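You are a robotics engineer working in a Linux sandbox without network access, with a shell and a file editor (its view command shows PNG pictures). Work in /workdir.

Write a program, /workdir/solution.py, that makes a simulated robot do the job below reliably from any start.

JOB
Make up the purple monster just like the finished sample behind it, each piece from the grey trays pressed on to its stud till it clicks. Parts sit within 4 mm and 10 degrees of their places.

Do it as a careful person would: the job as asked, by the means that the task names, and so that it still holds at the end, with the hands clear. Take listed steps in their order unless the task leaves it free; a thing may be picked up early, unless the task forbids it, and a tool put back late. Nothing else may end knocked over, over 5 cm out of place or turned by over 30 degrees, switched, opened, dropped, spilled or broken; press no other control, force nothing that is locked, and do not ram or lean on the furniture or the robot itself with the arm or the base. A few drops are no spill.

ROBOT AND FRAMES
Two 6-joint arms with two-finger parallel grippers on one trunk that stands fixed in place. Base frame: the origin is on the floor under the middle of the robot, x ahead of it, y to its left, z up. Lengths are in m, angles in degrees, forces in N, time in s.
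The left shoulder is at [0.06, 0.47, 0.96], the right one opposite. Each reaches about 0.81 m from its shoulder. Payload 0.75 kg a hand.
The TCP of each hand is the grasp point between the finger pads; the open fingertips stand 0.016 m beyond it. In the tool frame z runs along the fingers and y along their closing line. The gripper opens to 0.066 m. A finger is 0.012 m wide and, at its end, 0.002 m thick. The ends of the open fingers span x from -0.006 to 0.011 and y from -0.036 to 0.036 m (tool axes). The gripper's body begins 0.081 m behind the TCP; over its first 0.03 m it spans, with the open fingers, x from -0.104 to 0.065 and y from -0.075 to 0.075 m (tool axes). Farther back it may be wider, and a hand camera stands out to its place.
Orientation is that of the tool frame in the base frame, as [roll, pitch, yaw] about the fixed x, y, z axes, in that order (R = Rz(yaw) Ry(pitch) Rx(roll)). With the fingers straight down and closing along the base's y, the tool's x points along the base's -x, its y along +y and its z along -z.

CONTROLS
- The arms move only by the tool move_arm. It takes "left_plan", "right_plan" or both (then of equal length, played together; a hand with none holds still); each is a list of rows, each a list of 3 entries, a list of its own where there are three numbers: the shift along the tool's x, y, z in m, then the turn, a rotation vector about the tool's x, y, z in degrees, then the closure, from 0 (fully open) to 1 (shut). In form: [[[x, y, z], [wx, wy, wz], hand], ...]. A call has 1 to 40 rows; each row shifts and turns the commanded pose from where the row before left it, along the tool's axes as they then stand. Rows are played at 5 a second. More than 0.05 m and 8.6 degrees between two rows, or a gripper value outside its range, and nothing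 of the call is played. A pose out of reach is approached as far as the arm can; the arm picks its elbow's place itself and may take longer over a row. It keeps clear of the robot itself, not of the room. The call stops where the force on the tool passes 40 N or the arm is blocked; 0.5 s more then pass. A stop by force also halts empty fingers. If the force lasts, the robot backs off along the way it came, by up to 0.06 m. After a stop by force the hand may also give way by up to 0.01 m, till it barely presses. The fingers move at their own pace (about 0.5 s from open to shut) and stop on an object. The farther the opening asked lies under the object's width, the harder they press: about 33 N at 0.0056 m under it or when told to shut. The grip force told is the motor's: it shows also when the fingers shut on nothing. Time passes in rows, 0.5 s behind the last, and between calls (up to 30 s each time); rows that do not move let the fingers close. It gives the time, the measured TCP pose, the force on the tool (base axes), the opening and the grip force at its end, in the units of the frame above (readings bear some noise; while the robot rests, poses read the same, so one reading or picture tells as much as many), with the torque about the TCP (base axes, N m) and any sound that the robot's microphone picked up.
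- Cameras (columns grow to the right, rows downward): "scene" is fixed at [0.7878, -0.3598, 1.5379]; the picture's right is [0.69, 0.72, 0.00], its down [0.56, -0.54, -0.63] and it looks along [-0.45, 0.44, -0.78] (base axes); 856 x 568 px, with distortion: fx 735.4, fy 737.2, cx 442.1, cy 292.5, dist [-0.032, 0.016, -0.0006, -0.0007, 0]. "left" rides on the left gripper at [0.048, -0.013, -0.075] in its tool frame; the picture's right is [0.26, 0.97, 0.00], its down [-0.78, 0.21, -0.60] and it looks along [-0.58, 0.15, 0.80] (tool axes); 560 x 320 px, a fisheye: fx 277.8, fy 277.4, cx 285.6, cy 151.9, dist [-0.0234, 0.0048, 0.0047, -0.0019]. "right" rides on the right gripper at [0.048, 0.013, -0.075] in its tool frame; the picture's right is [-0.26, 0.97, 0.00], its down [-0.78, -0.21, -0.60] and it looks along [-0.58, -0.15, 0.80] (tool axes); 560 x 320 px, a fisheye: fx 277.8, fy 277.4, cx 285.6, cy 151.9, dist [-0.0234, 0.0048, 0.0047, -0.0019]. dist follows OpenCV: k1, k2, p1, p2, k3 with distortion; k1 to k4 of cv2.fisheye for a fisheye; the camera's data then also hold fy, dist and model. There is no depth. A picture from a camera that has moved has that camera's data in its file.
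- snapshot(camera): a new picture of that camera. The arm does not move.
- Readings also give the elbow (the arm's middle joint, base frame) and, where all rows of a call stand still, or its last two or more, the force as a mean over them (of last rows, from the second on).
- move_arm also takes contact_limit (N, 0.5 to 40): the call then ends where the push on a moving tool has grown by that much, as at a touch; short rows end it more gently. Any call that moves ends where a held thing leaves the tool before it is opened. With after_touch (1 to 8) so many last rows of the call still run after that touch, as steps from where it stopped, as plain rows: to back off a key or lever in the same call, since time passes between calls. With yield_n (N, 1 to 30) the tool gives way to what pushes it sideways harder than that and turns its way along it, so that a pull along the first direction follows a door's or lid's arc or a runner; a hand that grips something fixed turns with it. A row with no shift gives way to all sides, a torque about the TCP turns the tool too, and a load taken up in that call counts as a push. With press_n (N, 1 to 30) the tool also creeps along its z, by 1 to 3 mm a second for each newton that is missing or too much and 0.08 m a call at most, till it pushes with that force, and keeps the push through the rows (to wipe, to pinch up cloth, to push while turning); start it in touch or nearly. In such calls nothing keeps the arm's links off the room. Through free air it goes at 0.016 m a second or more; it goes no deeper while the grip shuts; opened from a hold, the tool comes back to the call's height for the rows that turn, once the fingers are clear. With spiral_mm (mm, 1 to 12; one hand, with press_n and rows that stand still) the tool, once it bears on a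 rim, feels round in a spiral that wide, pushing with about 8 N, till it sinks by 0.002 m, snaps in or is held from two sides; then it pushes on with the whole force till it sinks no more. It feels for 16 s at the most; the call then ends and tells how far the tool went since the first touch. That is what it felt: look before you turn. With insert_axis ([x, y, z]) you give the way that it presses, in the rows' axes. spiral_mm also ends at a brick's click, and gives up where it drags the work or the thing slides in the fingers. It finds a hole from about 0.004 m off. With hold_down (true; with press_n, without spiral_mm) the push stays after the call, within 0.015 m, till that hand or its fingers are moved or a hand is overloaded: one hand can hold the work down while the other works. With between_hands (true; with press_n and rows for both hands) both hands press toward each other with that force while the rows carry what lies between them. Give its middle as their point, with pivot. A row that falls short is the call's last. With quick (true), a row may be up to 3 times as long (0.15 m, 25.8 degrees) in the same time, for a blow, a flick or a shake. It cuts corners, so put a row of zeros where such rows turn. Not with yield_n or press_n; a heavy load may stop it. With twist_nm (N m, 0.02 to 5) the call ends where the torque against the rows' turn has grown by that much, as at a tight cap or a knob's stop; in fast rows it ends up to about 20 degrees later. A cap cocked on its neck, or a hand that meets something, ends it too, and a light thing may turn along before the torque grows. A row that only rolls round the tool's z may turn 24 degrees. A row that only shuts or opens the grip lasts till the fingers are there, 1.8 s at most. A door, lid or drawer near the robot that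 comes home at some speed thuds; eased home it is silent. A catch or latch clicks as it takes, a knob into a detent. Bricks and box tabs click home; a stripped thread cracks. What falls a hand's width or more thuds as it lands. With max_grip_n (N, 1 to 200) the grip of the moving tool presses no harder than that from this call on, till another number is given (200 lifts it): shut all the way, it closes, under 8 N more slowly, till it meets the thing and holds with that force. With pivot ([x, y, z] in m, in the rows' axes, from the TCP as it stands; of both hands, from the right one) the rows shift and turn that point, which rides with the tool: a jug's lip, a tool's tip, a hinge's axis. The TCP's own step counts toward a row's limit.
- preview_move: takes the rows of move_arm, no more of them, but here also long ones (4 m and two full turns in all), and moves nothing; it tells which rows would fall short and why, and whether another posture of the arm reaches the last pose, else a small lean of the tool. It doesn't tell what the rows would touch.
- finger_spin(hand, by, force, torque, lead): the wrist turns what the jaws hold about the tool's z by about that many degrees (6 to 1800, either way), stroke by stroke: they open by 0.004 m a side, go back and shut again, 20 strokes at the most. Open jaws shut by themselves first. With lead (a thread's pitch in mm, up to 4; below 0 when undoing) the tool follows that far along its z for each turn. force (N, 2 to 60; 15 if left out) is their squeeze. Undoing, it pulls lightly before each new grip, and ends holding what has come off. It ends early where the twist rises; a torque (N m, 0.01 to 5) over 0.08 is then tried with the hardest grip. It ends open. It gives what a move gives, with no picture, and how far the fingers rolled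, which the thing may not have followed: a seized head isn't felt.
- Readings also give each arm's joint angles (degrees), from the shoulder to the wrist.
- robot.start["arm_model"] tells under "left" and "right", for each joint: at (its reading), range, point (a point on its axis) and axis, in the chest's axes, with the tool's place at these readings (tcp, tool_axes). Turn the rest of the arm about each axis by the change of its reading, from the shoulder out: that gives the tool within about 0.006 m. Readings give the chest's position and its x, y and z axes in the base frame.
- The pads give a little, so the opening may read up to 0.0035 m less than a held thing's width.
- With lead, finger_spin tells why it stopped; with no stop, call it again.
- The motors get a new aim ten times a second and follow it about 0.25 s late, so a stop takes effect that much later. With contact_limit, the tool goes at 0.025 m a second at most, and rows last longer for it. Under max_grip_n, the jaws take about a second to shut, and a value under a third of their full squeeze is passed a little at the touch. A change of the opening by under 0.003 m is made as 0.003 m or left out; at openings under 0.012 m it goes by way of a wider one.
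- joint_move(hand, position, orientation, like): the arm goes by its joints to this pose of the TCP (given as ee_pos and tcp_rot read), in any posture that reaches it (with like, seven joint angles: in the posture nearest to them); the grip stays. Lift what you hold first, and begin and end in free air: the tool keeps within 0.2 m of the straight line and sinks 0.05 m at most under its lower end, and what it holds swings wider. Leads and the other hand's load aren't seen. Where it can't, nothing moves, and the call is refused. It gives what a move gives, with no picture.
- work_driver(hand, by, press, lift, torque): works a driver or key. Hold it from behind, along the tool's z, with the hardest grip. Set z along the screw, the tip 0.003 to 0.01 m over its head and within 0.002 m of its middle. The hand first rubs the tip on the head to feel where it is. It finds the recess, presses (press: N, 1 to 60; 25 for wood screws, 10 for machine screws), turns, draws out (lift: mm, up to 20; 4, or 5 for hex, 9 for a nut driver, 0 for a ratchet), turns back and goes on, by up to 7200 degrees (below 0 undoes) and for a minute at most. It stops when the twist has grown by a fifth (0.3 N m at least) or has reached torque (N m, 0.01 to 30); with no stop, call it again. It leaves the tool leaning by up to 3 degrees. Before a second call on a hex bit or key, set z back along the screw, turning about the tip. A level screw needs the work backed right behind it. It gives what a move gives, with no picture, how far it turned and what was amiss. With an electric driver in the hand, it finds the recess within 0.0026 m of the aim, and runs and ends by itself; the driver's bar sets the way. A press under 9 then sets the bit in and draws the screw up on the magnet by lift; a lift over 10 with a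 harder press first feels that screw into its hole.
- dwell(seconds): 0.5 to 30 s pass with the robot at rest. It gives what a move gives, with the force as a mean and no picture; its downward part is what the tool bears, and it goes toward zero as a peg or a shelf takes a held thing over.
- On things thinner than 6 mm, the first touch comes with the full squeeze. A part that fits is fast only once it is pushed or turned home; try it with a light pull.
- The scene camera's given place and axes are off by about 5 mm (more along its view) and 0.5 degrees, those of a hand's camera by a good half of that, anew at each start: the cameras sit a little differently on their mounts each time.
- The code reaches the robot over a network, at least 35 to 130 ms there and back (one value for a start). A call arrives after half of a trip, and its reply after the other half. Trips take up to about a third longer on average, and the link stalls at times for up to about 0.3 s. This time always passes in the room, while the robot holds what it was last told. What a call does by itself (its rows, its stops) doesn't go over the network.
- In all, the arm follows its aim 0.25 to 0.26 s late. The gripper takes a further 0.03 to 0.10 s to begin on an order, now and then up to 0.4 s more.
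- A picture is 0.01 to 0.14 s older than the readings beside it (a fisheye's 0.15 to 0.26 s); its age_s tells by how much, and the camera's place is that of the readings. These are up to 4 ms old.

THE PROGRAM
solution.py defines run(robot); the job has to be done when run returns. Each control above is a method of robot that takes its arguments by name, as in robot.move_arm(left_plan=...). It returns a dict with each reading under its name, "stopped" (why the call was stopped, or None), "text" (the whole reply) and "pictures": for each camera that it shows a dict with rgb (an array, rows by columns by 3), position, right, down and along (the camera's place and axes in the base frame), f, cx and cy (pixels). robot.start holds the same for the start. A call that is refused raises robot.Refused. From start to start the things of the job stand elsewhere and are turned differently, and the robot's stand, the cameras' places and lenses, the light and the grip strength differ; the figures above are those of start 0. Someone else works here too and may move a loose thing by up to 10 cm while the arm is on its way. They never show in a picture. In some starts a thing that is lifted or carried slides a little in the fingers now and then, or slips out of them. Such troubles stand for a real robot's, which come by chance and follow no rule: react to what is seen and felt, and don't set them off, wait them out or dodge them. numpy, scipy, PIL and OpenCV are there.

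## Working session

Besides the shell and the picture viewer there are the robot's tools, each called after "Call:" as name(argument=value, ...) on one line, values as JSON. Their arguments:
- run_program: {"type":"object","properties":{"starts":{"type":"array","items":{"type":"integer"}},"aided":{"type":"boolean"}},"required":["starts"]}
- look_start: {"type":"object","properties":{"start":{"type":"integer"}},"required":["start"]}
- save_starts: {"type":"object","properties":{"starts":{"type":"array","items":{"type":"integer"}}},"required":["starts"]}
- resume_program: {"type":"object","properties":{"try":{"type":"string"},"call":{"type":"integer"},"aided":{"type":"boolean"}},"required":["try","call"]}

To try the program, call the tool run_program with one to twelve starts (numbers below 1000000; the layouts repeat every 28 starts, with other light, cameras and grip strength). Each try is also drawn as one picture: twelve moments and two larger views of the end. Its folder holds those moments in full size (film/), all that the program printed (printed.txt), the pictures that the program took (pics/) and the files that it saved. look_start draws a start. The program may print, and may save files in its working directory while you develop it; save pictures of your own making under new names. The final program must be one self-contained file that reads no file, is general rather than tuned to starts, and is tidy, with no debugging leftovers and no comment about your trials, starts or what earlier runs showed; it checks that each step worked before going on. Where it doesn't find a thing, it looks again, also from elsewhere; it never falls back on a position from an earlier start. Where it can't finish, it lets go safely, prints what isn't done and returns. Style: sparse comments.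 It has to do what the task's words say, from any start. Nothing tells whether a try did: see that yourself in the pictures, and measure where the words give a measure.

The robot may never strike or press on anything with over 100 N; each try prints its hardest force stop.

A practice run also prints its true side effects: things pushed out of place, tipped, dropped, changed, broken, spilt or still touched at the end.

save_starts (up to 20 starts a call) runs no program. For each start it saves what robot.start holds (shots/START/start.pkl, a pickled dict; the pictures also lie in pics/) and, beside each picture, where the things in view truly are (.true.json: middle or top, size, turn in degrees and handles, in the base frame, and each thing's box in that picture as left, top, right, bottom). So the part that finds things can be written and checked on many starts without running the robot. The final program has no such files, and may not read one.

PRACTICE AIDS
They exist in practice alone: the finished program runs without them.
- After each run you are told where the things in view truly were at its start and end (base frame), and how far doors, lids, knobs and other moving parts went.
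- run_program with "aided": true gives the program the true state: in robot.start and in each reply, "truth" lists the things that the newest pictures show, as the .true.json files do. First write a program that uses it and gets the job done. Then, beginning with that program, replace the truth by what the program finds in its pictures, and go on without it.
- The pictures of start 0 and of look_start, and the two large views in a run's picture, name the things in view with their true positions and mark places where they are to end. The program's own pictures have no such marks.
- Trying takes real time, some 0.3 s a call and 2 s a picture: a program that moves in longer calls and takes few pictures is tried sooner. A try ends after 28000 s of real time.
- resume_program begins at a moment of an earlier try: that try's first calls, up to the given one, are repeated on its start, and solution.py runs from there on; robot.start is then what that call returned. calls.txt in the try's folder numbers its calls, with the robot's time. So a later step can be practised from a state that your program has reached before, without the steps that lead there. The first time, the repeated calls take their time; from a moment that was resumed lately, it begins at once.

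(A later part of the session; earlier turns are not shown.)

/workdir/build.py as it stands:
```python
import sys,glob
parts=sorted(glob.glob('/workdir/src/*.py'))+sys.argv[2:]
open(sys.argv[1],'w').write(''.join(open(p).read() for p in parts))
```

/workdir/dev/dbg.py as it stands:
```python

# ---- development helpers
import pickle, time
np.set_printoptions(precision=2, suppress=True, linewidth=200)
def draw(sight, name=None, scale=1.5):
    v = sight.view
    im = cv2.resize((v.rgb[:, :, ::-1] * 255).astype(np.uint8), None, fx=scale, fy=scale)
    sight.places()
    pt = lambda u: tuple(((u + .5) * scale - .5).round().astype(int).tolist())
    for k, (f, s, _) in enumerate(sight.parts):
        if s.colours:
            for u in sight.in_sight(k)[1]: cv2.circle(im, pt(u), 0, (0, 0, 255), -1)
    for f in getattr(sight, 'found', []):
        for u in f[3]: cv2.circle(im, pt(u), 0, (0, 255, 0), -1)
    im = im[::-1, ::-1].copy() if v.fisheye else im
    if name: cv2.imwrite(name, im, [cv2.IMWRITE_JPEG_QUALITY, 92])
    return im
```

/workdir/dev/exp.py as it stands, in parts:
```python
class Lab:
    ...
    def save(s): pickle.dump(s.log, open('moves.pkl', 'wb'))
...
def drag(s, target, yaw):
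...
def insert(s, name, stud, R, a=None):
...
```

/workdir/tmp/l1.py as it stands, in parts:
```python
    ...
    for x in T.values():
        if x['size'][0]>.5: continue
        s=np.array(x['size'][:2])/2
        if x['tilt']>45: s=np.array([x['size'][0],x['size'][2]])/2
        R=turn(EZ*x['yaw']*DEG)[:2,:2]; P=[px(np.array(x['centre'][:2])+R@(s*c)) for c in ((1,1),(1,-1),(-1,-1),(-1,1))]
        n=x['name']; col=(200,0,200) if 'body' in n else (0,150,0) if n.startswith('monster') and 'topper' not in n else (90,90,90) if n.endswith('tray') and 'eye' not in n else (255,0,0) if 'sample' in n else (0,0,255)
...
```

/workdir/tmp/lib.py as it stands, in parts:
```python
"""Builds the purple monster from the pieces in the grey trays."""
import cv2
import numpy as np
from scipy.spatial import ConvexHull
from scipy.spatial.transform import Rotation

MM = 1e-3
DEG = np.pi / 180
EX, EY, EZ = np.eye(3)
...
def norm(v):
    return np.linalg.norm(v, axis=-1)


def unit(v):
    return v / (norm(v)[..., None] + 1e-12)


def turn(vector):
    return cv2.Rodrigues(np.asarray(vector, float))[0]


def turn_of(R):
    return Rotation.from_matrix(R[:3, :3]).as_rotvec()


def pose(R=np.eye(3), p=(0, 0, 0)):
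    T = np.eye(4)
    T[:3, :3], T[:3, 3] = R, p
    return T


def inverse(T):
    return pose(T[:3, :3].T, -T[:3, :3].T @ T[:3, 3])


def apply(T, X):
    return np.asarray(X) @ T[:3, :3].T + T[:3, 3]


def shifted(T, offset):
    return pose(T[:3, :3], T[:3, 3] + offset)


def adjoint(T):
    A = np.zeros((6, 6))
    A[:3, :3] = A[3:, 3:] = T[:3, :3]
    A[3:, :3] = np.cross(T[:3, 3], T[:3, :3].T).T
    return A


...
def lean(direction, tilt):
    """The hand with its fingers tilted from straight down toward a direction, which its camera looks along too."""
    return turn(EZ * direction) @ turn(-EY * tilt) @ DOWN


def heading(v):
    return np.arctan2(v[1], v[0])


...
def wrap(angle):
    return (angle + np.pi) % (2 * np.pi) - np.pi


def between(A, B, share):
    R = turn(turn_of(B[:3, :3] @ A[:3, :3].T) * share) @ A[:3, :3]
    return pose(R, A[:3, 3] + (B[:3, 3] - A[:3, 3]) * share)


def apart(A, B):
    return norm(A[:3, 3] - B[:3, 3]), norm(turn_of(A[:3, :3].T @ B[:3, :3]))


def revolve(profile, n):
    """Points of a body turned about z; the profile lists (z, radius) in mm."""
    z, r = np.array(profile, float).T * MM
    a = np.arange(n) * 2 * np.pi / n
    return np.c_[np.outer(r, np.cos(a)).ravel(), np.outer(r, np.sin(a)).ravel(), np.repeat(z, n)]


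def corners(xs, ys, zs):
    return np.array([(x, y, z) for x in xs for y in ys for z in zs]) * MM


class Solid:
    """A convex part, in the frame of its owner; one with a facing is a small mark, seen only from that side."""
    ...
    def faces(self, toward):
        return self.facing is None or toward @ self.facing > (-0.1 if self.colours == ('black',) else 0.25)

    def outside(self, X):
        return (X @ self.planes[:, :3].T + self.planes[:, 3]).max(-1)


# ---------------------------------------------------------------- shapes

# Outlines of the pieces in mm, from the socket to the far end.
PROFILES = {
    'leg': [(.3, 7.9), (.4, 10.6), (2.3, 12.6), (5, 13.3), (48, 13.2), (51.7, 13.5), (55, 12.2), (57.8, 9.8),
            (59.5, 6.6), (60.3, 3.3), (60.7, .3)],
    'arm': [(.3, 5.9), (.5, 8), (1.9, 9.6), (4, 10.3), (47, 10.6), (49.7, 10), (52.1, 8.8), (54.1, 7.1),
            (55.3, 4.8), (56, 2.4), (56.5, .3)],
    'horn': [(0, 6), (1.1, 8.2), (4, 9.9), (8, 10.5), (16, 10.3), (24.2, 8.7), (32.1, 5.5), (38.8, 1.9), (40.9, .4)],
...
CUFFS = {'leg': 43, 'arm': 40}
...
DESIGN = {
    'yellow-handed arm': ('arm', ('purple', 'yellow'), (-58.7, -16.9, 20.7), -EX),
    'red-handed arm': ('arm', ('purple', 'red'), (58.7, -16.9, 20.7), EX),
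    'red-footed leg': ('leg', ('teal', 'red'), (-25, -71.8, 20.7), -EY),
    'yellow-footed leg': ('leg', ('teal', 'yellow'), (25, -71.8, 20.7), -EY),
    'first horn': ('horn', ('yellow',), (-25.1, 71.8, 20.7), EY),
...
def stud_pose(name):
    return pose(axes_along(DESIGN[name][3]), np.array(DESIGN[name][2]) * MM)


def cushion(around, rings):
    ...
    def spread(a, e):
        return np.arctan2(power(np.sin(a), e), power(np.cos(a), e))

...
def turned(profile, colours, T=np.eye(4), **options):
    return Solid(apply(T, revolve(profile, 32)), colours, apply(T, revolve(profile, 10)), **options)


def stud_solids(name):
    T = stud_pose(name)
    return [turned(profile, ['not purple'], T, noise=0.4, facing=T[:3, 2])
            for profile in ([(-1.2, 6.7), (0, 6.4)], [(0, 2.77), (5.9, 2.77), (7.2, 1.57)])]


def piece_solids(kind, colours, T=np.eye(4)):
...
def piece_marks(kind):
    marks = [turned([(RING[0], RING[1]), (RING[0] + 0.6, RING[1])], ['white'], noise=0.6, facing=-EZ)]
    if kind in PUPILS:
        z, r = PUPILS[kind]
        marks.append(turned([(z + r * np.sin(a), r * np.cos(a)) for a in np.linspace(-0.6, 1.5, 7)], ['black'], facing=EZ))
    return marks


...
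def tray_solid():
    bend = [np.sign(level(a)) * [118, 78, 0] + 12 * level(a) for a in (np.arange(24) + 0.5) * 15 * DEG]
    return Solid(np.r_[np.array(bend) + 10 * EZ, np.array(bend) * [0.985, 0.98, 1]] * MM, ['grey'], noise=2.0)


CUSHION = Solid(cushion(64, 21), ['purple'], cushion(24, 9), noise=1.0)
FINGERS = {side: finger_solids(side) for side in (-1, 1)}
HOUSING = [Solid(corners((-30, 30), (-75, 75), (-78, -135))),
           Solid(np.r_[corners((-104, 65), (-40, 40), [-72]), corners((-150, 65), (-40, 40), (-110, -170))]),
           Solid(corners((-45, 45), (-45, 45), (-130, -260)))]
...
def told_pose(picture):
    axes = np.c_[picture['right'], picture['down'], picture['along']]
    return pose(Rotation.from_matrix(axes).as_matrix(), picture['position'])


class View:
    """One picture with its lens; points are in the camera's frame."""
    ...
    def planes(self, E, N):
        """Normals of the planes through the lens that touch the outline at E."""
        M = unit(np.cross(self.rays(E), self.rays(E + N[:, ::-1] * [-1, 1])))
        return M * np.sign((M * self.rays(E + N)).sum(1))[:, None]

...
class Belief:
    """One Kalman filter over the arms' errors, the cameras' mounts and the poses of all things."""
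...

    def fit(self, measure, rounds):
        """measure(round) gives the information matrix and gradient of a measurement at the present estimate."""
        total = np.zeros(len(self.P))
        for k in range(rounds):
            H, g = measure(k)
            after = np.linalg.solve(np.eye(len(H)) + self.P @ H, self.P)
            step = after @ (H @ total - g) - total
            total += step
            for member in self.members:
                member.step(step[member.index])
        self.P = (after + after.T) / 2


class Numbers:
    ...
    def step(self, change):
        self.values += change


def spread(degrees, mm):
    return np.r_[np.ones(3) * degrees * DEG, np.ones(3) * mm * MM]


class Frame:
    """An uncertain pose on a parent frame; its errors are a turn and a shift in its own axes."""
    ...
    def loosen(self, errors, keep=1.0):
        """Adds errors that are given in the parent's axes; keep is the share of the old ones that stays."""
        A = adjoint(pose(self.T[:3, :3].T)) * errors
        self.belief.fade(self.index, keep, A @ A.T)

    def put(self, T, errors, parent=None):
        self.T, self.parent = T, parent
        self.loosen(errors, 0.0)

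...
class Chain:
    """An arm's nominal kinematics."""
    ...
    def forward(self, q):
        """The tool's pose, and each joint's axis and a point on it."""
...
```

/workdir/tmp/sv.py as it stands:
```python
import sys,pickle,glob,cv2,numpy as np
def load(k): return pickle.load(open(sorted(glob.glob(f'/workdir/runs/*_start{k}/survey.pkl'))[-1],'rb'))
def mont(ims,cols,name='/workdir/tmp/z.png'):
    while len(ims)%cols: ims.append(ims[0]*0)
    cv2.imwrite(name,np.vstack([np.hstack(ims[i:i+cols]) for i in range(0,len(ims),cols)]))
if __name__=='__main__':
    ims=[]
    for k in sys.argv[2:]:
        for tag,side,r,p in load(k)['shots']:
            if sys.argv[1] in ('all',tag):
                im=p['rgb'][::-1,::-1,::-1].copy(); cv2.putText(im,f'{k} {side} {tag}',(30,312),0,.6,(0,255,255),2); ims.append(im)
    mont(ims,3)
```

View /workdir/tmp/z.png

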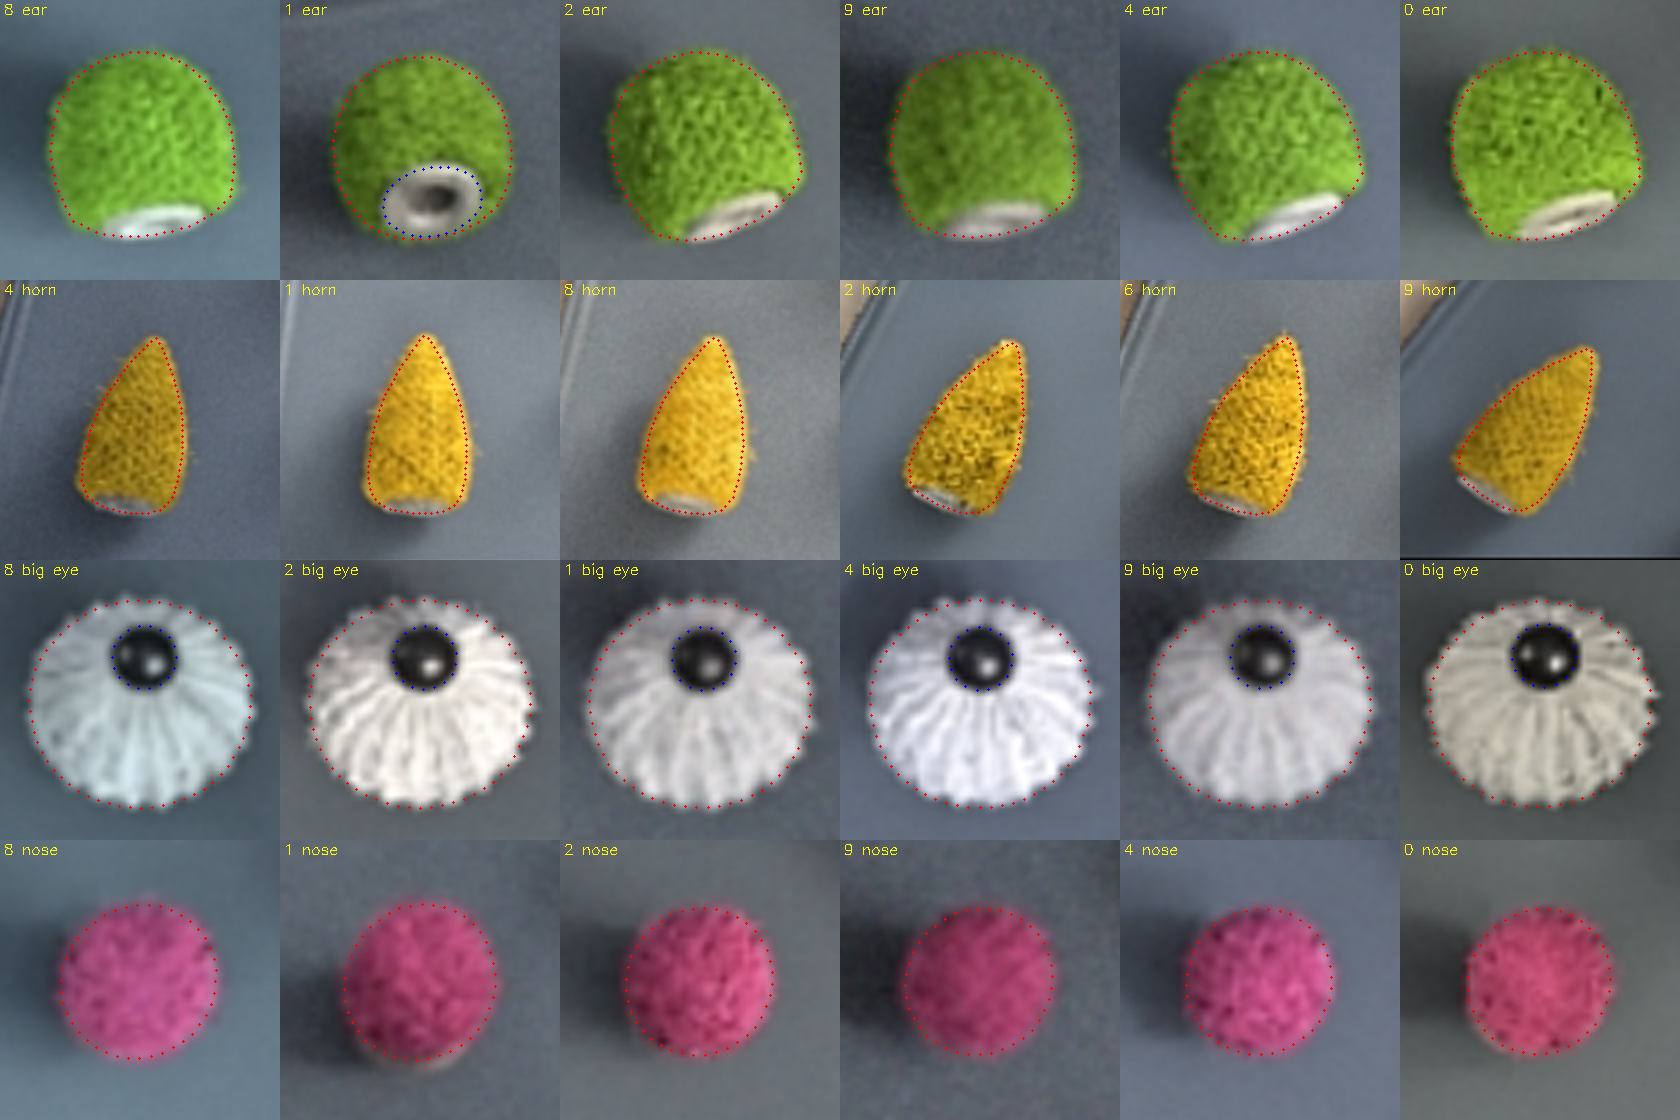

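```bash
cd /workdir/tmp && sed -i "s/if x\['size'\]\[0\]>.5: continue/if 'size' not in x or x['size'][0]>.5: continue/; s/if x\['tilt'\]>45/if x.get('tilt',0)>45/; s/x\['yaw'\]\*DEG)\[:2/x.get('yaw',0)*DEG)[:2/" l1.py && python l1.py && python - <<'E'
import pickle,collections
c=collections.Counter()
for k in range(28):
    c.update({(x['name'],tuple(x.get('size',())))for x in pickle.load(open(f'/workdir/tmp/lay{k}.pkl','rb'))})
print([(n,s,v) for (n,s),v in c.most_common() if v>2][:60])
E
```

```text
[('monster nose', (0.017, 0.017, 0.017), 28), ('monster yellow-footed leg', (0.026, 0.026, 0.061), 28), ('monster red-footed leg', (0.026, 0.026, 0.061), 28), ('monster belly button', (0.019, 0.019, 0.012), 28), ('monster body', (0.115, 0.14, 0.042), 28), ('monster horn', (0.021, 0.021, 0.041), 28), ('monster yellow-handed arm', (0.02, 0.02, 0.057), 28), ('monster ear', (0.023, 0.023, 0.026), 28), ('monster small eye', (0.019, 0.019, 0.023), 28), ('monster big eye', (0.025, 0.025, 0.025), 28), ('monster red-handed arm', (0.02, 0.02, 0.057), 28), ('face tray', (0.26, 0.18, 0.01), 26), ('finished sample', (0.233, 0.108, 0.274), 12), ('limb tray', (0.26, 0.18, 0.01), 10), ('three-eyed monster topper', (0.045, 0.042, 0.048), 7), ('yarn oddment', (0.033, 0.031, 0.031), 4)]
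```

View /workdir/tmp/z.png

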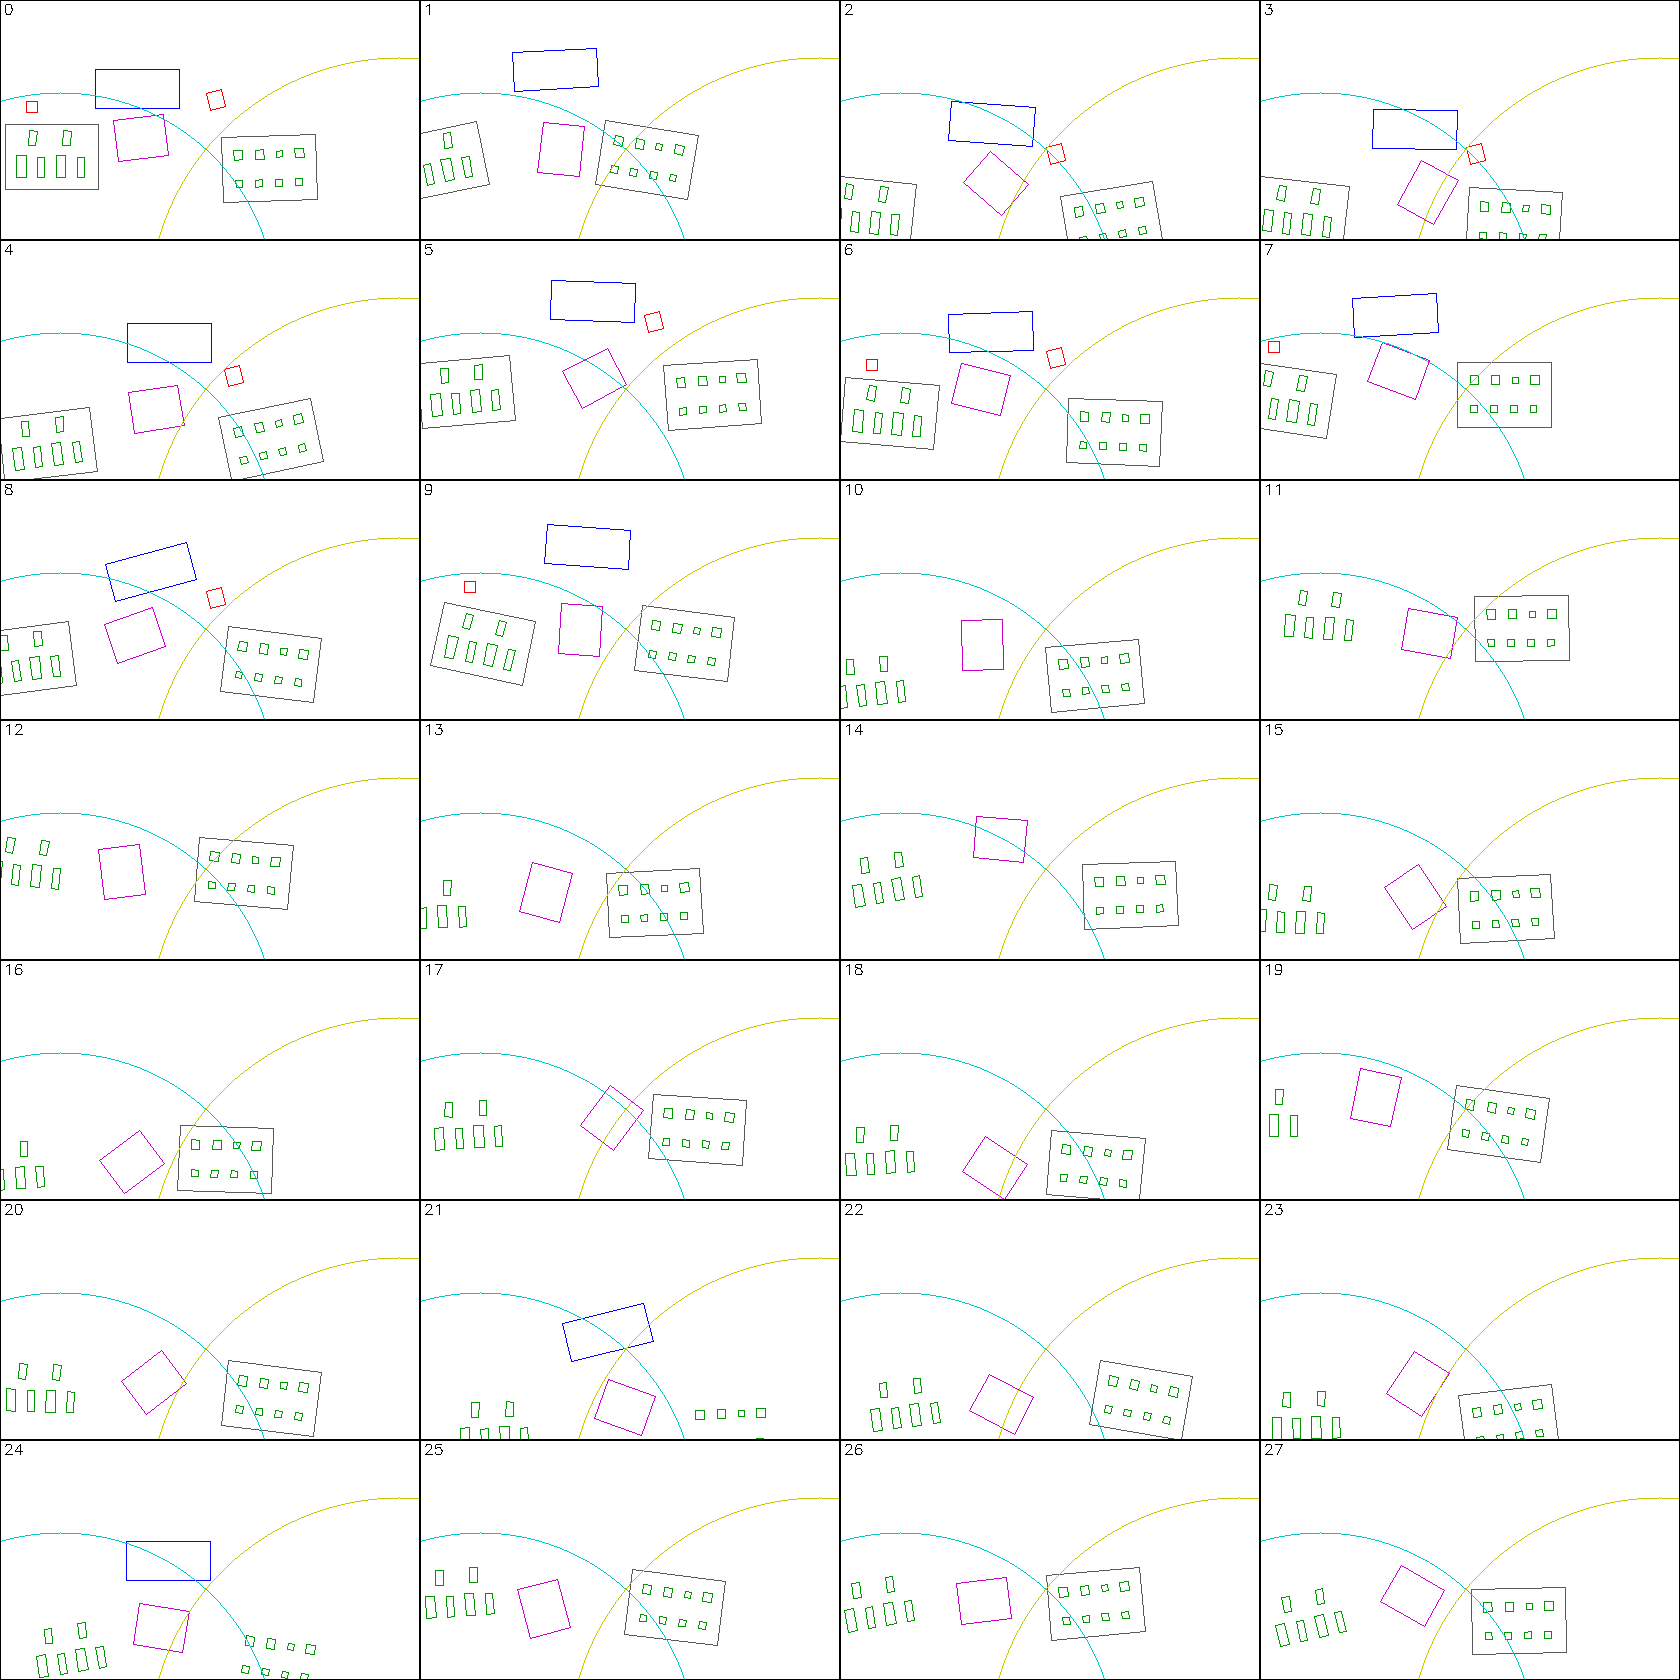

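```bash
cd /workdir && ls runs/018_start0 runs/018_start0/pics | head -30; df -h . | tail -1; free -g | head -2; cat > tmp/k1.py <<'E'
from lib import *
from sv import *
d=load(0); c=Chain(d['start'],'left'); print(np.degrees(c.zero)); T,a,p=c.forward(np.zeros(6)); print(a.round(4).tolist(),p.round(4).tolist(),T[:3,3]); print(np.degrees(c.limits).tolist())
print([k for k in d['start']]); 
E
cd tmp && python k1.py; grep -h -i -o "stopped[^.]*\." ../runs/*/calls.txt | sort | uniq -c | sort -rn | head; head -c 1200 ../runs/016*/calls.txt; grep -h HEARD ../runs/*/printed.txt | sort | uniq -c
```

```text
runs/018_start0:
calls.txt
film
film.png
pics
printed.txt
solution.py
survey.pkl

runs/018_start0/pics:
000_left.json
000_left.png
000_right.json
000_right.png
000_scene.json
000_scene.png
004_right.json
004_right.png
007_left.json
007_left.png
009_left.json
009_left.png
012_left.json
012_left.png
014_left.json
014_left.png
017_left.json
017_left.png
019_left.json
019_left.png
/dev/vda        252G  2.0G   80G   3% /
               total        used        free      shared  buff/cache   available
Mem:               3           0           3           0           0           3
[51.34 13.26 77.34  0.01 90.41 51.08]
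[[0.0, 0.0, -1.0], [-0.0, 1.0, 0.0], [-0.0, 1.0, -0.0], [-0.0, -0.0, -1.0], [-0.0, 1.0, 0.0], [-0.0001, -0.0, -1.0]] [[0.06, 0.47, 0.9121], [0.06, 0.47, 0.9601], [0.1196, 0.47, 1.2601], [0.1196, 0.47, 1.46], [0.1195, 0.47, 1.56], [0.1195, 0.47, 1.6647]] [0.12 0.47 1.76]
[[-175.0, 175.0], [-104.0, 70.0], [2.0, 178.0], [-175.0, 175.0], [-105.00000000000001, 126.0], [-175.0, 175.0]]
['stopped', 'text', 'time_s', 'left_ee_pos', 'left_tcp_rot', 'left_contact_force', 'left_ft_torque', 'left_grip_width', 'left_grasp_force', 'left_joint angles', 'left_elbow', 'right_ee_pos', 'right_tcp_rot', 'right_contact_force', 'right_ft_torque', 'right_grip_width', 'right_grasp_force', 'right_joint angles', 'right_elbow', 'chest position', 'chest axes', 'truth', 'pictures', 'arm_model']
1 1.6 s joint_move
2 2.5 s joint_move
3 5.3 s move_arm
4 8.0 s move_arm
5 8.1 s snapshot
6 11.4 s move_arm
7 11.5 s snapshot
8 15.8 s move_arm
9 15.9 s snapshot
10 20.4 s move_arm
11 20.5 s snapshot
12 22.6 s move_arm
13 25.0 s move_arm
14 27.4 s move_arm
15 28.9 s move_arm
16 31.3 s move_arm
17 32.5 s move_arm
18 34.4 s move_arm
19 34.5 s snapshot
20 37.8 s move_arm
21 40.2 s move_arm
22 42.6 s move_arm
23 45.0 s move_arm
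24 47.5 s move_arm
25 49.1 s move_arm
26 50.8 s move_arm
27 52.4 s move_arm
28 54.0 s move_arm
29 55.6 s move_arm
30 57.3 s move_arm
31 58.9 s move_arm
32 60.5 s move_arm
33 62.2 s move_arm
34 63.8 s move_arm
35 65.4 s move_arm
36 67.0 s move_arm
37 68.7 s move_arm
38 70.3 s move_arm
39 71.9 s move_arm
40 73.5 s move_arm
41 75.2 s move_arm
42 76.8 s move_arm
43 78.5 s move_arm
44 80.1 s move_arm
45 81.7 s move_arm
46 83.3 s move_arm
47 84.9 s move_arm
48 86.6 s move_arm
49 88.2 s move_arm
50 89.8 s move_arm
51 91.4 s move_arm
52 93.1 s move_arm
53 94.7 s move_arm
54 96.3 s move_arm
55 98.0 s move_arm
56 99.6 s move_arm
57 101.2 s move_arm
58 102.8 s move_arm
59 104.8 s move_arm
60 108.9 s move_arm
61 109.0 s snapshot
62 111.5 s move_arm
63 111.7 s snapshot
64 113      2 HEARD snap
```

```bash
cd /workdir && mkdir -p old/src2 && cp src/* old/src2/ && python - <<'E'
p='src/a_geometry.py'; s=open(p).read()
s=s.replace('''def between(A, B, share):''','''def swing(axis, a, b):
    """The angle about an axis that takes a toward b."""
    return np.arctan2(np.linalg.det([axis, a, b]), a @ b - (axis @ a) * (axis @ b))


def aligned(R, own, wanted):
    """The rotation nearest to R that turns its own direction into the wanted one."""
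    normal = unit(np.cross(R @ own, wanted) + 1e-9 * R[:, 1])
    return turn(normal * swing(normal, R @ own, wanted)) @ R


def between(A, B, share):''')
s=s.replace('''def revolve(profile, n):''','''def stepped(A, B, length, angle):
    """Poses from A to B in steps of no more than this length and angle; A is left out."""
    count = int(np.max(np.divide(apart(A, B), (length, angle)))) + 1
    return [between(A, B, (k + 1) / count) for k in range(count)]


def spheres(points, radius):
    return np.c_[np.reshape(points, (-1, 3)), np.broadcast_to(radius, len(points))]


def moved(T, balls):
    return np.c_[apply(T, balls[:, :3]), balls[:, 3]]


def gap_between(balls, others):
    return (cdist(balls[:, :3], others[:, :3]) - balls[:, 3:] - others[:, 3]).min(initial=1.0)


def revolve(profile, n):''')
s=s.replace("from scipy.spatial.transform import Rotation\n","from scipy.spatial.distance import cdist\nfrom scipy.spatial.transform import Rotation\n")
s=s.replace("else 0.25)","else 0.2)")
s=s.replace('''    def outside(self, X):
        return (X @ self.planes[:, :3].T + self.planes[:, 3]).max(-1)
''','''    def outside(self, X):
        return (X @ self.planes[:, :3].T + self.planes[:, 3]).max(-1)

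    @cached_property
    def balls(self):
        """Small spheres strewn over a part with few corners."""
        X = np.concatenate([np.linspace(a, b, 8) for a, b in combinations(self.points, 2)])
        return spheres(X[np.unique((X / 0.012).round(), axis=0, return_index=True)[1]], 4 * MM)
''')
s=s.replace('import cv2\n','from functools import cached_property\nfrom itertools import combinations, product\n\nimport cv2\n',1)
open(p,'w').write(s)

p='src/c_belief.py'; s=open(p).read()
s=s.replace('''    def fit(self, measure, rounds):''','''    def save(self):
        return self.P.copy(), [dict(vars(member)) for member in self.members]

    def restore(self, saved):
        self.P = saved[0].copy()
        for member, state in zip(self.members, saved[1]):
            vars(member).update(state)

    def fit(self, measure, rounds):''')
s=s.replace("self.values += change","self.values = self.values + change")
open(p,'w').write(s)
E
cat > src/d_arm.py <<'E'


# ---------------------------------------------------------------- arms

JOINTS = [0, 1, 3, 4, 5, 6]
FULL_WIDTH = 0.066
STIFFNESS = np.array([2.3, 4.5, 4.5, 1.2, 2, 1.2]) / DEG
USABLE = np.array([(-150, 150), (-95, 66), (21, 165), (-125, 125), (6, 120), (-168, 168)]).T * DEG


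class Trouble(Exception):
    """A step did not work; the job returns to a safe state and tries again."""


class Chain:
    """An arm's nominal kinematics."""

    def __init__(self, start, side):
        model = start['arm_model'][side]
        chest = np.array([0, 0, start['chest position'][2]])
        self.zero = np.radians(model['at'])[JOINTS]
        self.points = np.array(model['point'])[JOINTS] + chest
        self.axes = unit(np.array(model['axis'])[JOINTS])
        self.tool = pose(Rotation.from_matrix(np.array(model['tool_axes']).T).as_matrix(), model['tcp'] + chest)

    def forward(self, q):
        """The tool's pose, and each joint's axis and a point on it."""
        R, p, axes, points = np.eye(3), np.zeros(3), [], []
        for axis, point, angle in zip(self.axes, self.points, q - self.zero):
            axes.append(R @ axis)
            points.append(R @ point + p)
            R = R @ turn(axis * angle)
            p = points[-1] - R @ point
        return pose(R, p) @ self.tool, np.array(axes), np.array(points)

    def jacobian(self, q):
        T, axes, points = self.forward(q)
        return T, np.r_[axes.T, np.cross(axes, T[:3, 3] - points).T]

    def solve(self, goal):
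        """The joint angles for a pose, with the elbow up and the wrist bent forward; None if it is out of reach."""
        a, p, G = self.axes, self.points, goal @ inverse(self.tool)
        upper, fore, wrist = p[2] - p[1], p[4] - p[2], apply(G, p[4])
        bend = (norm(wrist - p[1]) ** 2 - upper @ upper - fore @ fore) / (2 * norm(upper) * norm(fore))
        if abs(bend) >= 1:
            return None
        waist = swing(a[0], p[4] - p[0], wrist - p[0])
        elbow = np.arccos(bend) - swing(a[2], upper, fore)
        shoulder = swing(a[1], upper + turn(a[2] * elbow) @ fore, (wrist - p[1]) @ turn(a[0] * waist))
        R = (turn(a[0] * waist) @ turn(a[1] * shoulder) @ turn(a[2] * elbow)).T @ G[:3, :3]
        pitch = np.arccos(np.clip(a[3] @ R @ a[5], -1, 1)) - swing(a[4], a[3], a[5])
        forearm = swing(a[3], turn(a[4] * pitch) @ a[5], R @ a[5])
        roll = swing(a[5], a[4], R @ a[4] @ turn(a[3] * forearm) @ turn(a[4] * pitch))
        return wrap(self.zero + [waist, shoulder, elbow, forearm, pitch, roll])

    def read(self, T, rough):
        """The joint angles that best agree with a pose and with rough angles."""
        weight = np.r_[[600] * 3, [1e4] * 3, [600] * 6]
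        F, J = self.jacobian(rough)
        error = np.r_[turn_of(T[:3, :3] @ F[:3, :3].T), T[:3, 3] - F[:3, 3], np.zeros(6)]
        return rough + np.linalg.lstsq(np.r_[J, np.eye(6)] * weight[:, None], error * weight, rcond=None)[0]

    def weight(self, q):
        """The torque of gravity on each joint."""
        T, axes, points = self.forward(q)
        centres = np.array([(points[1] + points[2]) / 2, (points[2] + points[4]) / 2, apply(T, [-0.01, 0, -0.12])])
        borne = np.array([[0.8], [0.75], [0.8]]) * (np.arange(6) < [[2], [3], [6]])
        moment = borne.T @ centres - borne.sum(0)[:, None] * points
        return 9.81 * (axes[:, 1] * moment[:, 0] - axes[:, 0] * moment[:, 1])


def hand_parts(width):
    return [(solid, EY * side * width / 2) for side in (-1, 1) for solid in FINGERS[side]]


class Arm:
    """An arm as a frame of the belief, at its true TCP, with the means to move it."""

    def __init__(self, robot, belief, side):
        self.robot, self.belief, self.side = robot, belief, side
        self.chain = Chain(robot.start, side)
        self.shoulder = self.chain.points[1]
        self.base = Frame(belief, pose(p=self.shoulder), spread(0.6, 5))
        self.bend = Numbers(belief, np.r_[np.zeros(6), .0, .05, .07, .3, 1, 0, np.zeros(6)] * DEG,
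                            np.r_[1.5, 1.5, 1.5, 3.5, 3, 3, 0, .1, .15, .7, 1, 1, 0, 0, .1, .3, .3, .3] * DEG)
        self.wobble = Frame(belief, pose(), spread(0.12, 0.4))
        self.q = np.radians(robot.start[side + '_joint angles'])[JOINTS]
        self.take(robot.start)
        self.aim, self.command = self.q, self.chain.forward(self.q)[0]
        mount = inverse(self.command) @ told_pose(robot.start['pictures'][side])
        self.camera = Frame(belief, mount, spread(0.3, 2.5), self)
        self.in_step = self.parked = False
        self.other = self.load = None
        self.grip = 0.0
        self.drag = np.zeros((2, 6))
        self.way = np.ones(6, int)

    def take(self, reply):
        self.reply = reply
        R = Rotation.from_euler('xyz', reply[self.side + '_tcp_rot'], degrees=True).as_matrix()
        rough = np.radians(reply[self.side + '_joint angles'])[JOINTS]
        q = self.chain.read(pose(R, reply[self.side + '_ee_pos']), rough)
        share = np.exp(-np.abs(q - self.q).sum() / (60 * DEG))
        self.wobble.T = between(pose(), self.wobble.T, share)
        self.wobble.loosen(spread(0.12, 0.4) * np.sqrt(1 - share ** 2), share)
        self.q = q
        self.width = reply[self.side + '_grip_width']
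        self.clicked = 'snap' in str(reply.get('heard', ''))

    def bending(self, q):
        load = self.chain.weight(q)
        return np.hstack([np.eye(6), np.diag(load), np.diag(np.tanh(load / 0.1))])

    def posture(self, q):
        """The tool's true pose at these readings, and spheres along the arm's two long links."""
        T, _, points = self.chain.forward(q + self.bending(q) @ self.bend.values)
        B = self.base.T @ pose(p=-self.shoulder)
        links = np.r_[np.linspace(points[1], points[2], 7), np.linspace(points[2], points[4], 8)]
        return B @ T @ self.wobble.T, spheres(apply(B, links), 0.05)

    @property
    def world(self):
        return self.posture(self.q)[0]

    def linear(self):
        G = self.bending(self.q)
        T, axes, points = self.chain.forward(self.q + G @ self.bend.values)
        B = self.base.T @ pose(p=-self.shoulder)
        T = B @ T @ self.wobble.T
        J = np.zeros((6, len(self.belief.P)))
        J[:, self.base.index] = adjoint(self.base.T)
        J[:, self.bend.index] = adjoint(B) @ np.r_[axes.T, np.cross(points, axes).T] @ G
        J[:, self.wobble.index] = adjoint(T)
        return T, J

    def solve(self, T, slack=0.0):
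        """The readings at which the tool truly has the pose T, or None if the arm can't hold it well."""
        q = bent = self.chain.solve(shifted(inverse(self.base.T) @ T @ inverse(self.wobble.T), self.shoulder))
        if bent is not None:
            for _ in range(3):
                q = bent - self.bending(q) @ self.bend.values
            if np.all((q > USABLE[0] - slack) & (q < USABLE[1] + slack)):
                return q
        return None

    def reach(self, T):
        q = self.solve(T, 5 * DEG)
        if q is None:
            raise Trouble(f'the {self.side} arm does not reach')
        return q

    def balls(self, q, width):
        T, links = self.posture(q)
        parts = hand_parts(width) + [(solid, np.zeros(3)) for solid in HOUSING]
        return np.concatenate([links] + [moved(T @ pose(p=offset), solid.balls) for solid, offset in parts])

    def lead(self, q, way):
        """How far ahead of q the motors must be aimed for each joint to get there moving this way (-1 to 1)."""
        droop = -self.chain.weight(q) * np.array([0, .19, .17, .2, .2, .2]) * DEG
        return droop + self.drag.mean(0) + way * (self.friction(q) + (self.drag[1] - self.drag[0]) / 2)

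    def friction(self, q):
        return (np.r_[.18, [.15] * 5] + np.array([0, .1, .08, 0, 0, 0]) * np.abs(self.chain.weight(q))) * DEG

    def play(self, aims, opening=None, still=0):
        """Sends the motors through these joint angles."""
        if opening is not None:
            self.grip = float(np.clip(1 - opening / FULL_WIDTH, 0, 1))
        rows = []
        for q in aims:
            for T in stepped(self.command, self.chain.forward(q)[0], 0.04, 8 * DEG):
                step = inverse(self.command) @ T
                shift, spin = step[:3, 3].round(4), np.degrees(turn_of(step)).round(1)
                rows.append([shift.tolist(), spin.tolist(), self.grip])
                self.command = self.command @ pose(turn(spin * DEG), shift)
            self.aim, self.parked = q, False
        rows += [[[0, 0, 0], [0, 0, 0], self.grip]] * still
        for k in range(0, len(rows), 40):
            self.take(self.robot.move_arm(**{self.side + '_plan': rows[k:k + 40]}))
            if self.reply['stopped']:
                self.aim, self.command, self.in_step = self.q, self.chain.forward(self.q)[0], False
                raise Trouble(f'the {self.side} arm stopped: {self.reply["stopped"]}')

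    def jump(self, q):
        """Goes a short way by the joints, in free air; the robot's aim is exactly known afterwards."""
        aim = q + self.lead(q, 0)
        T = self.chain.forward(aim)[0]
        self.take(self.robot.joint_move(hand=self.side, position=T[:3, 3].tolist(),
                                        orientation=Rotation.from_matrix(T[:3, :3]).as_euler('xyz', True).tolist(),
                                        like=np.insert(np.degrees(aim), 2, 0).tolist()))
        self.aim, self.command, self.in_step = aim, T, True

    def follow(self, path, opening=None):
        """Moves through these readings."""
        steps = np.diff([self.q] + list(path), axis=0)
        ways = np.clip(steps / (0.1 * DEG), -1, 1)
        aims = [q + self.lead(q, way) for q, way in zip(path, ways)]
        self.play(aims + [path[-1] + self.lead(path[-1], 0.6 * ways[-1])], opening, still=2)

    def move(self, *goals, step=0.02, opening=None):
        """Moves along straight lines through true poses."""
        legs = zip((self.world,) + goals, goals)
        self.follow([self.reach(T) for A, B in legs for T in stepped(A, B, step, 6 * DEG)], opening)

    def rates(self, q, direction):
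        """The joints' turn for each metre that the tool shifts along a direction."""
        J = self.chain.jacobian(q)[1] * np.r_[[0.2] * 3, [1] * 3][:, None]
        return np.linalg.solve(J.T @ J + 1e-4 * np.eye(6), J[3:].T @ direction)

    def give(self, force, point):
        """How far the joints give way to a force at a point of the tool."""
        _, axes, points = self.chain.forward(self.q)
        return np.cross(axes, apply(self.world, point) - points) @ force / STIFFNESS

    def creep(self, aims):
        """Plays joint angles and then rocks the hand a little, which makes the robot take up small changes of aim."""
        rocked = aims[-1] - np.r_[np.zeros(5), self.way[5] * DEG]
        self.play(list(aims) + [rocked, aims[-1]] * 2)

    def arrive(self, T, direction, point=np.zeros(3), tolerance=0.6 * MM, tries=4):
        """Comes to T along a direction, every joint's play taken up; returns how far the point is off."""
        q = self.reach(T)
        self.way = np.where(self.rates(q, direction) < 0, -1, 1)
        for _ in range(tries):
            aim = q + self.lead(q, self.way)
            run_up = self.way * (2.4 * self.friction(q) + 0.25 * DEG)
            self.creep([aim - share * run_up for share in (1, 1, 0.66, 0.33, 0)])
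            error = apply(self.world, point) - apply(T, point)
            if norm(error) < 8 * MM:
                self.drag[(self.way + 1) // 2, range(6)] += 0.6 * np.clip(q - self.q, -0.5 * DEG, 0.5 * DEG)
                self.drag = np.clip(self.drag, -0.8 * DEG, 0.8 * DEG)
            if norm(np.cross(error, direction)) < tolerance and abs(error @ direction) < 1.2 * MM:
                break
        return norm(error)

    def look(self):
        return View(self.robot.snapshot(camera=self.side)['pictures'][self.side])
E
cat > src/e_things.py <<'E'


# ---------------------------------------------------------------- things

def piece_spheres(kind):
    z, r = np.array(PROFILES[kind]).T * MM
    along = np.linspace(min(r.max(), z[-1] / 2), max(z[-1] - 0.8 * r.max(), z[-1] / 2), int(z[-1] / 0.009))
    return spheres(np.outer(along, EZ), np.minimum(np.interp(along, z, r) + 1 * MM, r.max()))


def body_spheres(radius):
    pins = [apply(stud_pose(name), EZ * 4 * MM) for name in DESIGN]
    grid = corners(np.linspace(-38, 38, 5), np.linspace(-52, 52, 6), [21])
    return np.r_[spheres(grid, radius * MM), spheres(pins, 4 * MM)]


def headings(count, span=2 * np.pi):
    return [turn(EZ * a) for a in np.arange(count) * span / count]


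class Thing(Frame):
    """Something on the table: solids to see it by, and spheres to keep clear of."""
    cell, enough, mark_weight, sight_range = 3 * MM, 0.6, 0.35, 0.55

    def __init__(self, belief, name, solids, balls, anchor):
        super().__init__(belief, pose(), np.zeros(6))
        self.name, self.solids, self.balls, self.anchor = name, solids, balls, np.array(anchor, float)
        self.pattern = solids
        self.known, self.lost = False, True
        self.false_places = []

    @property
    def missing(self):
        return self.lost or (isinstance(self.parent, Thing) and self.parent.lost)

    @property
    def middle(self):
        return apply(self.world, self.anchor)

    def height(self, R):
        """How high the anchor is over the ground when the thing is turned by R."""
        return self.anchor[2]

    def doubt(self, degrees, mm):
        """Allows for the thing having slid."""
        self.loosen(spread(degrees * EZ, mm * (EX + EY)))

    def found_at(self, T):
        self.put(T, spread(10 * EZ, 30 * (EX + EY)))
        self.known, self.lost = True, False


class Body(Thing):
    mark_weight, enough = 0.7, 0.75

    def __init__(self, belief):
        studs = {name: stud_solids(name) for name in DESIGN}
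        super().__init__(belief, 'body', sum(studs.values(), [CUSHION]), body_spheres(22), EZ * 44 * MM)
        self.core = body_spheres(15)
        self.spots = {name: solids[0] for name, solids in studs.items() if solids[0].facing[2]}
        self.pattern = [CUSHION, *self.spots.values()]
        self.postures = headings(60)

    def cover(self, piece):
        """From now on a piece on the face shows in place of its stud."""
        self.spots[piece.place] = turned(PROFILES[piece.kind], ['not purple'], piece.stud, facing=EZ)
        self.pattern = [CUSHION, *self.spots.values()]


class Tray(Thing):
    cell, enough = 5 * MM, 0.45
    HALF = np.array([0.13, 0.09])

    def __init__(self, belief):
        rim = np.r_[corners(np.linspace(-126, 126, 32), (-86, 86), [6]),
                    corners((-126, 126), np.linspace(-80, 80, 21), [6])]
        super().__init__(belief, 'tray', [tray_solid()], spheres(rim, 4.5 * MM), EZ * 8 * MM)
        self.postures = headings(45, np.pi)

    def beyond(self, X):
        """How far points lie outside the tray's outline, seen from above."""
        over = np.abs(apply(inverse(self.world), X)[..., :2]) - self.HALF
        return norm(np.maximum(over, 0)) + np.minimum(over.max(-1), 0)


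class Sample(Thing):
    """The finished monster on its stand; x points away from its face."""
    MONSTER = pose(turn(-EZ * 90 * DEG) @ turn(EX * 70.8 * DEG), [0.020, 0, 0.1625])
    enough = 0.3

    def __init__(self, belief):
        either = {'arm': ('purple', 'red', 'yellow'), 'leg': ('teal', 'red', 'yellow'), 'button': ('blue', 'orange')}
        self.parts, balls = {}, [moved(self.MONSTER, body_spheres(22))]
        for name, (kind, colours, _, _) in DESIGN.items():
            T = self.MONSTER @ stud_pose(name)
            self.parts[name] = piece_solids(kind, either.get(kind, colours), T)
            balls.append(moved(T, piece_spheres(kind)))
        balls = np.concatenate(balls) + [0, 0, 0, 8 * MM]
        stand = np.r_[corners(np.linspace(-42, 42, 6), np.linspace(-58, 58, 8), [10]),
                      corners([25], [0], range(30, 150, 20))]
        legs = self.parts['red-footed leg'] + self.parts['yellow-footed leg']
        trunk = Solid(apply(self.MONSTER, CUSHION.points), ['purple'], apply(self.MONSTER, cushion(24, 9)), noise=2.0)
        super().__init__(belief, 'sample', sum(self.parts.values(), [trunk]), np.r_[balls, spheres(stand, 16 * MM)],
                         (legs[0].centre + legs[2].centre) / 2)
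        self.pattern = legs
        self.postures = [turn(EZ * a * DEG) for a in range(-45, 46, 15)]


class Piece(Thing):
    """A loose piece; its origin is the mouth of its socket and z its axis."""
    cell, sight_range = 1.5 * MM, 0.45
    GRIPS = {'leg': 22, 'arm': 22, 'horn': 12, 'ear': 12, 'big eye': 11.5, 'small eye': 10.5, 'nose': 8.5, 'button': 8}

    def __init__(self, belief, name):
        self.kind, self.colours, _, axis = DESIGN[name]
        z, r = np.array(PROFILES[self.kind]).T * MM
        super().__init__(belief, name, piece_solids(self.kind, self.colours) + piece_marks(self.kind),
                         piece_spheres(self.kind), EZ * z[-1] / 2)
        self.skin = revolve(PROFILES[self.kind], 32)
        self.on_top, self.width = bool(axis[2]), 2 * r.max()
        self.grip_point = EZ * self.GRIPS[self.kind] * MM
        self.place = name
        self.postures = [np.eye(3)] if self.on_top else self.tilted(90, 24)
        self.tumbled = self.fixed = False

    @property
    def stud(self):
        return stud_pose(self.place)

    @staticmethod
    def tilted(degrees, count):
        return [R @ turn(EY * degrees * DEG) for R in headings(count)]

    def tumble(self):
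        """From now on the piece may lie in any way."""
        self.tumbled, self.postures = True, self.tilted(90, 24)
        if self.kind not in CUFFS:
            self.postures += [np.eye(3)]
        if self.kind == 'button':
            self.postures += self.tilted(180, 1)
        elif self.kind not in ('leg', 'arm', 'horn'):
            self.postures += self.tilted(30, 6) + self.tilted(60, 12) + self.tilted(125, 12)

    def height(self, R):
        return ((self.anchor - self.skin) @ R[2]).max()

    def resting(self, R, ground):
        """The piece's pose when it lies on a point of the ground, turned by R."""
        return pose(R, ground + EZ * self.height(R) - R @ self.anchor)

    def doubt(self, degrees, mm):
        if isinstance(self.parent, Arm):
            self.loosen(spread(2 * degrees * EY, mm * (0.6 * EX + EZ)))
        elif not self.fixed:
            super().doubt(degrees, mm)

    def found_at(self, T):
        tilt = 12 if self.tumbled else 0.7 if self.on_top else 1.5
        self.put(T, spread(np.array([tilt, tilt, 12]), np.array([15, 15, 2 if self.tumbled else 0.6])))
        self.known, self.lost = True, False

    def grasp(self, T, direction, tilt):
        """The hand's pose on the piece at T, as deep as the ground allows; the fingers close across the axis."""
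        if abs(T[2, 2]) < 0.97:
            direction += wrap(2 * (heading(T[:3, 2]) - direction)) / 2
        R = lean(direction, tilt)
        G = pose(R, apply(T, self.grip_point) - R @ [3.3 * MM, 0, 0])
        short = apply(T, self.skin)[:, 2].min() + 2.5 * MM - apply(G, FINGERTIP)[:, 2].min()
        return G @ pose(p=-EZ * max(short / np.cos(tilt), 5 * MM))
E
python - <<'E'
p='/workdir/src/a_geometry.py'; s=open(p).read()
s=s.replace("FINGERS = {","FINGERTIP = corners((-2, 7.85), [0], [16.9])\nFINGERS = {")
open(p,'w').write(s)
E
python build.py tmp/lib.py dev/dbg.py && cd tmp && cat > k1.py <<'E'
from lib import *
from sv import *
class Fake:
    def __init__(s,d): s.start=d['start']
for k,side in ((0,'left'),(3,'right'),(7,'left')):
  a=Arm(Fake(load(k)),Belief(),side); c=a.chain; E=[]; t0=time.time()
  for i in range(300):
    q=np.random.uniform(*USABLE); q[0]*=.5; q[1]=np.random.uniform(0,60)*DEG; q[2]=np.random.uniform(21,110)*DEG; T=a.posture(q)[0]; r=a.solve(T,.05)
    if r is not None: E.append(np.r_[np.array(apart(T,a.posture(r)[0]))/[MM,DEG],np.abs(q-r).max()/DEG])
  print(len(E),np.mean(E,0),np.max(E,0),(time.time()-t0)/.3,'ms', c.weight(a.q), len(a.balls(a.q,.02)))
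E
python k1.py
```

```text
300 [0.08 0.   0.02] [0.16 0.   0.14] 1.1809444427490234 ms [ 0.    5.92  3.5   0.06  0.04 -0.  ] 857
300 [0.04 0.   0.01] [0.09 0.   0.09] 1.1826157569885254 ms [ 0.    6.35  3.47  0.07  0.03 -0.  ] 857
300 [0.08 0.   0.02] [0.17 0.   0.12] 1.3156088193257651 ms [ 0.    4.59  3.46  0.06  0.04 -0.  ] 857
```

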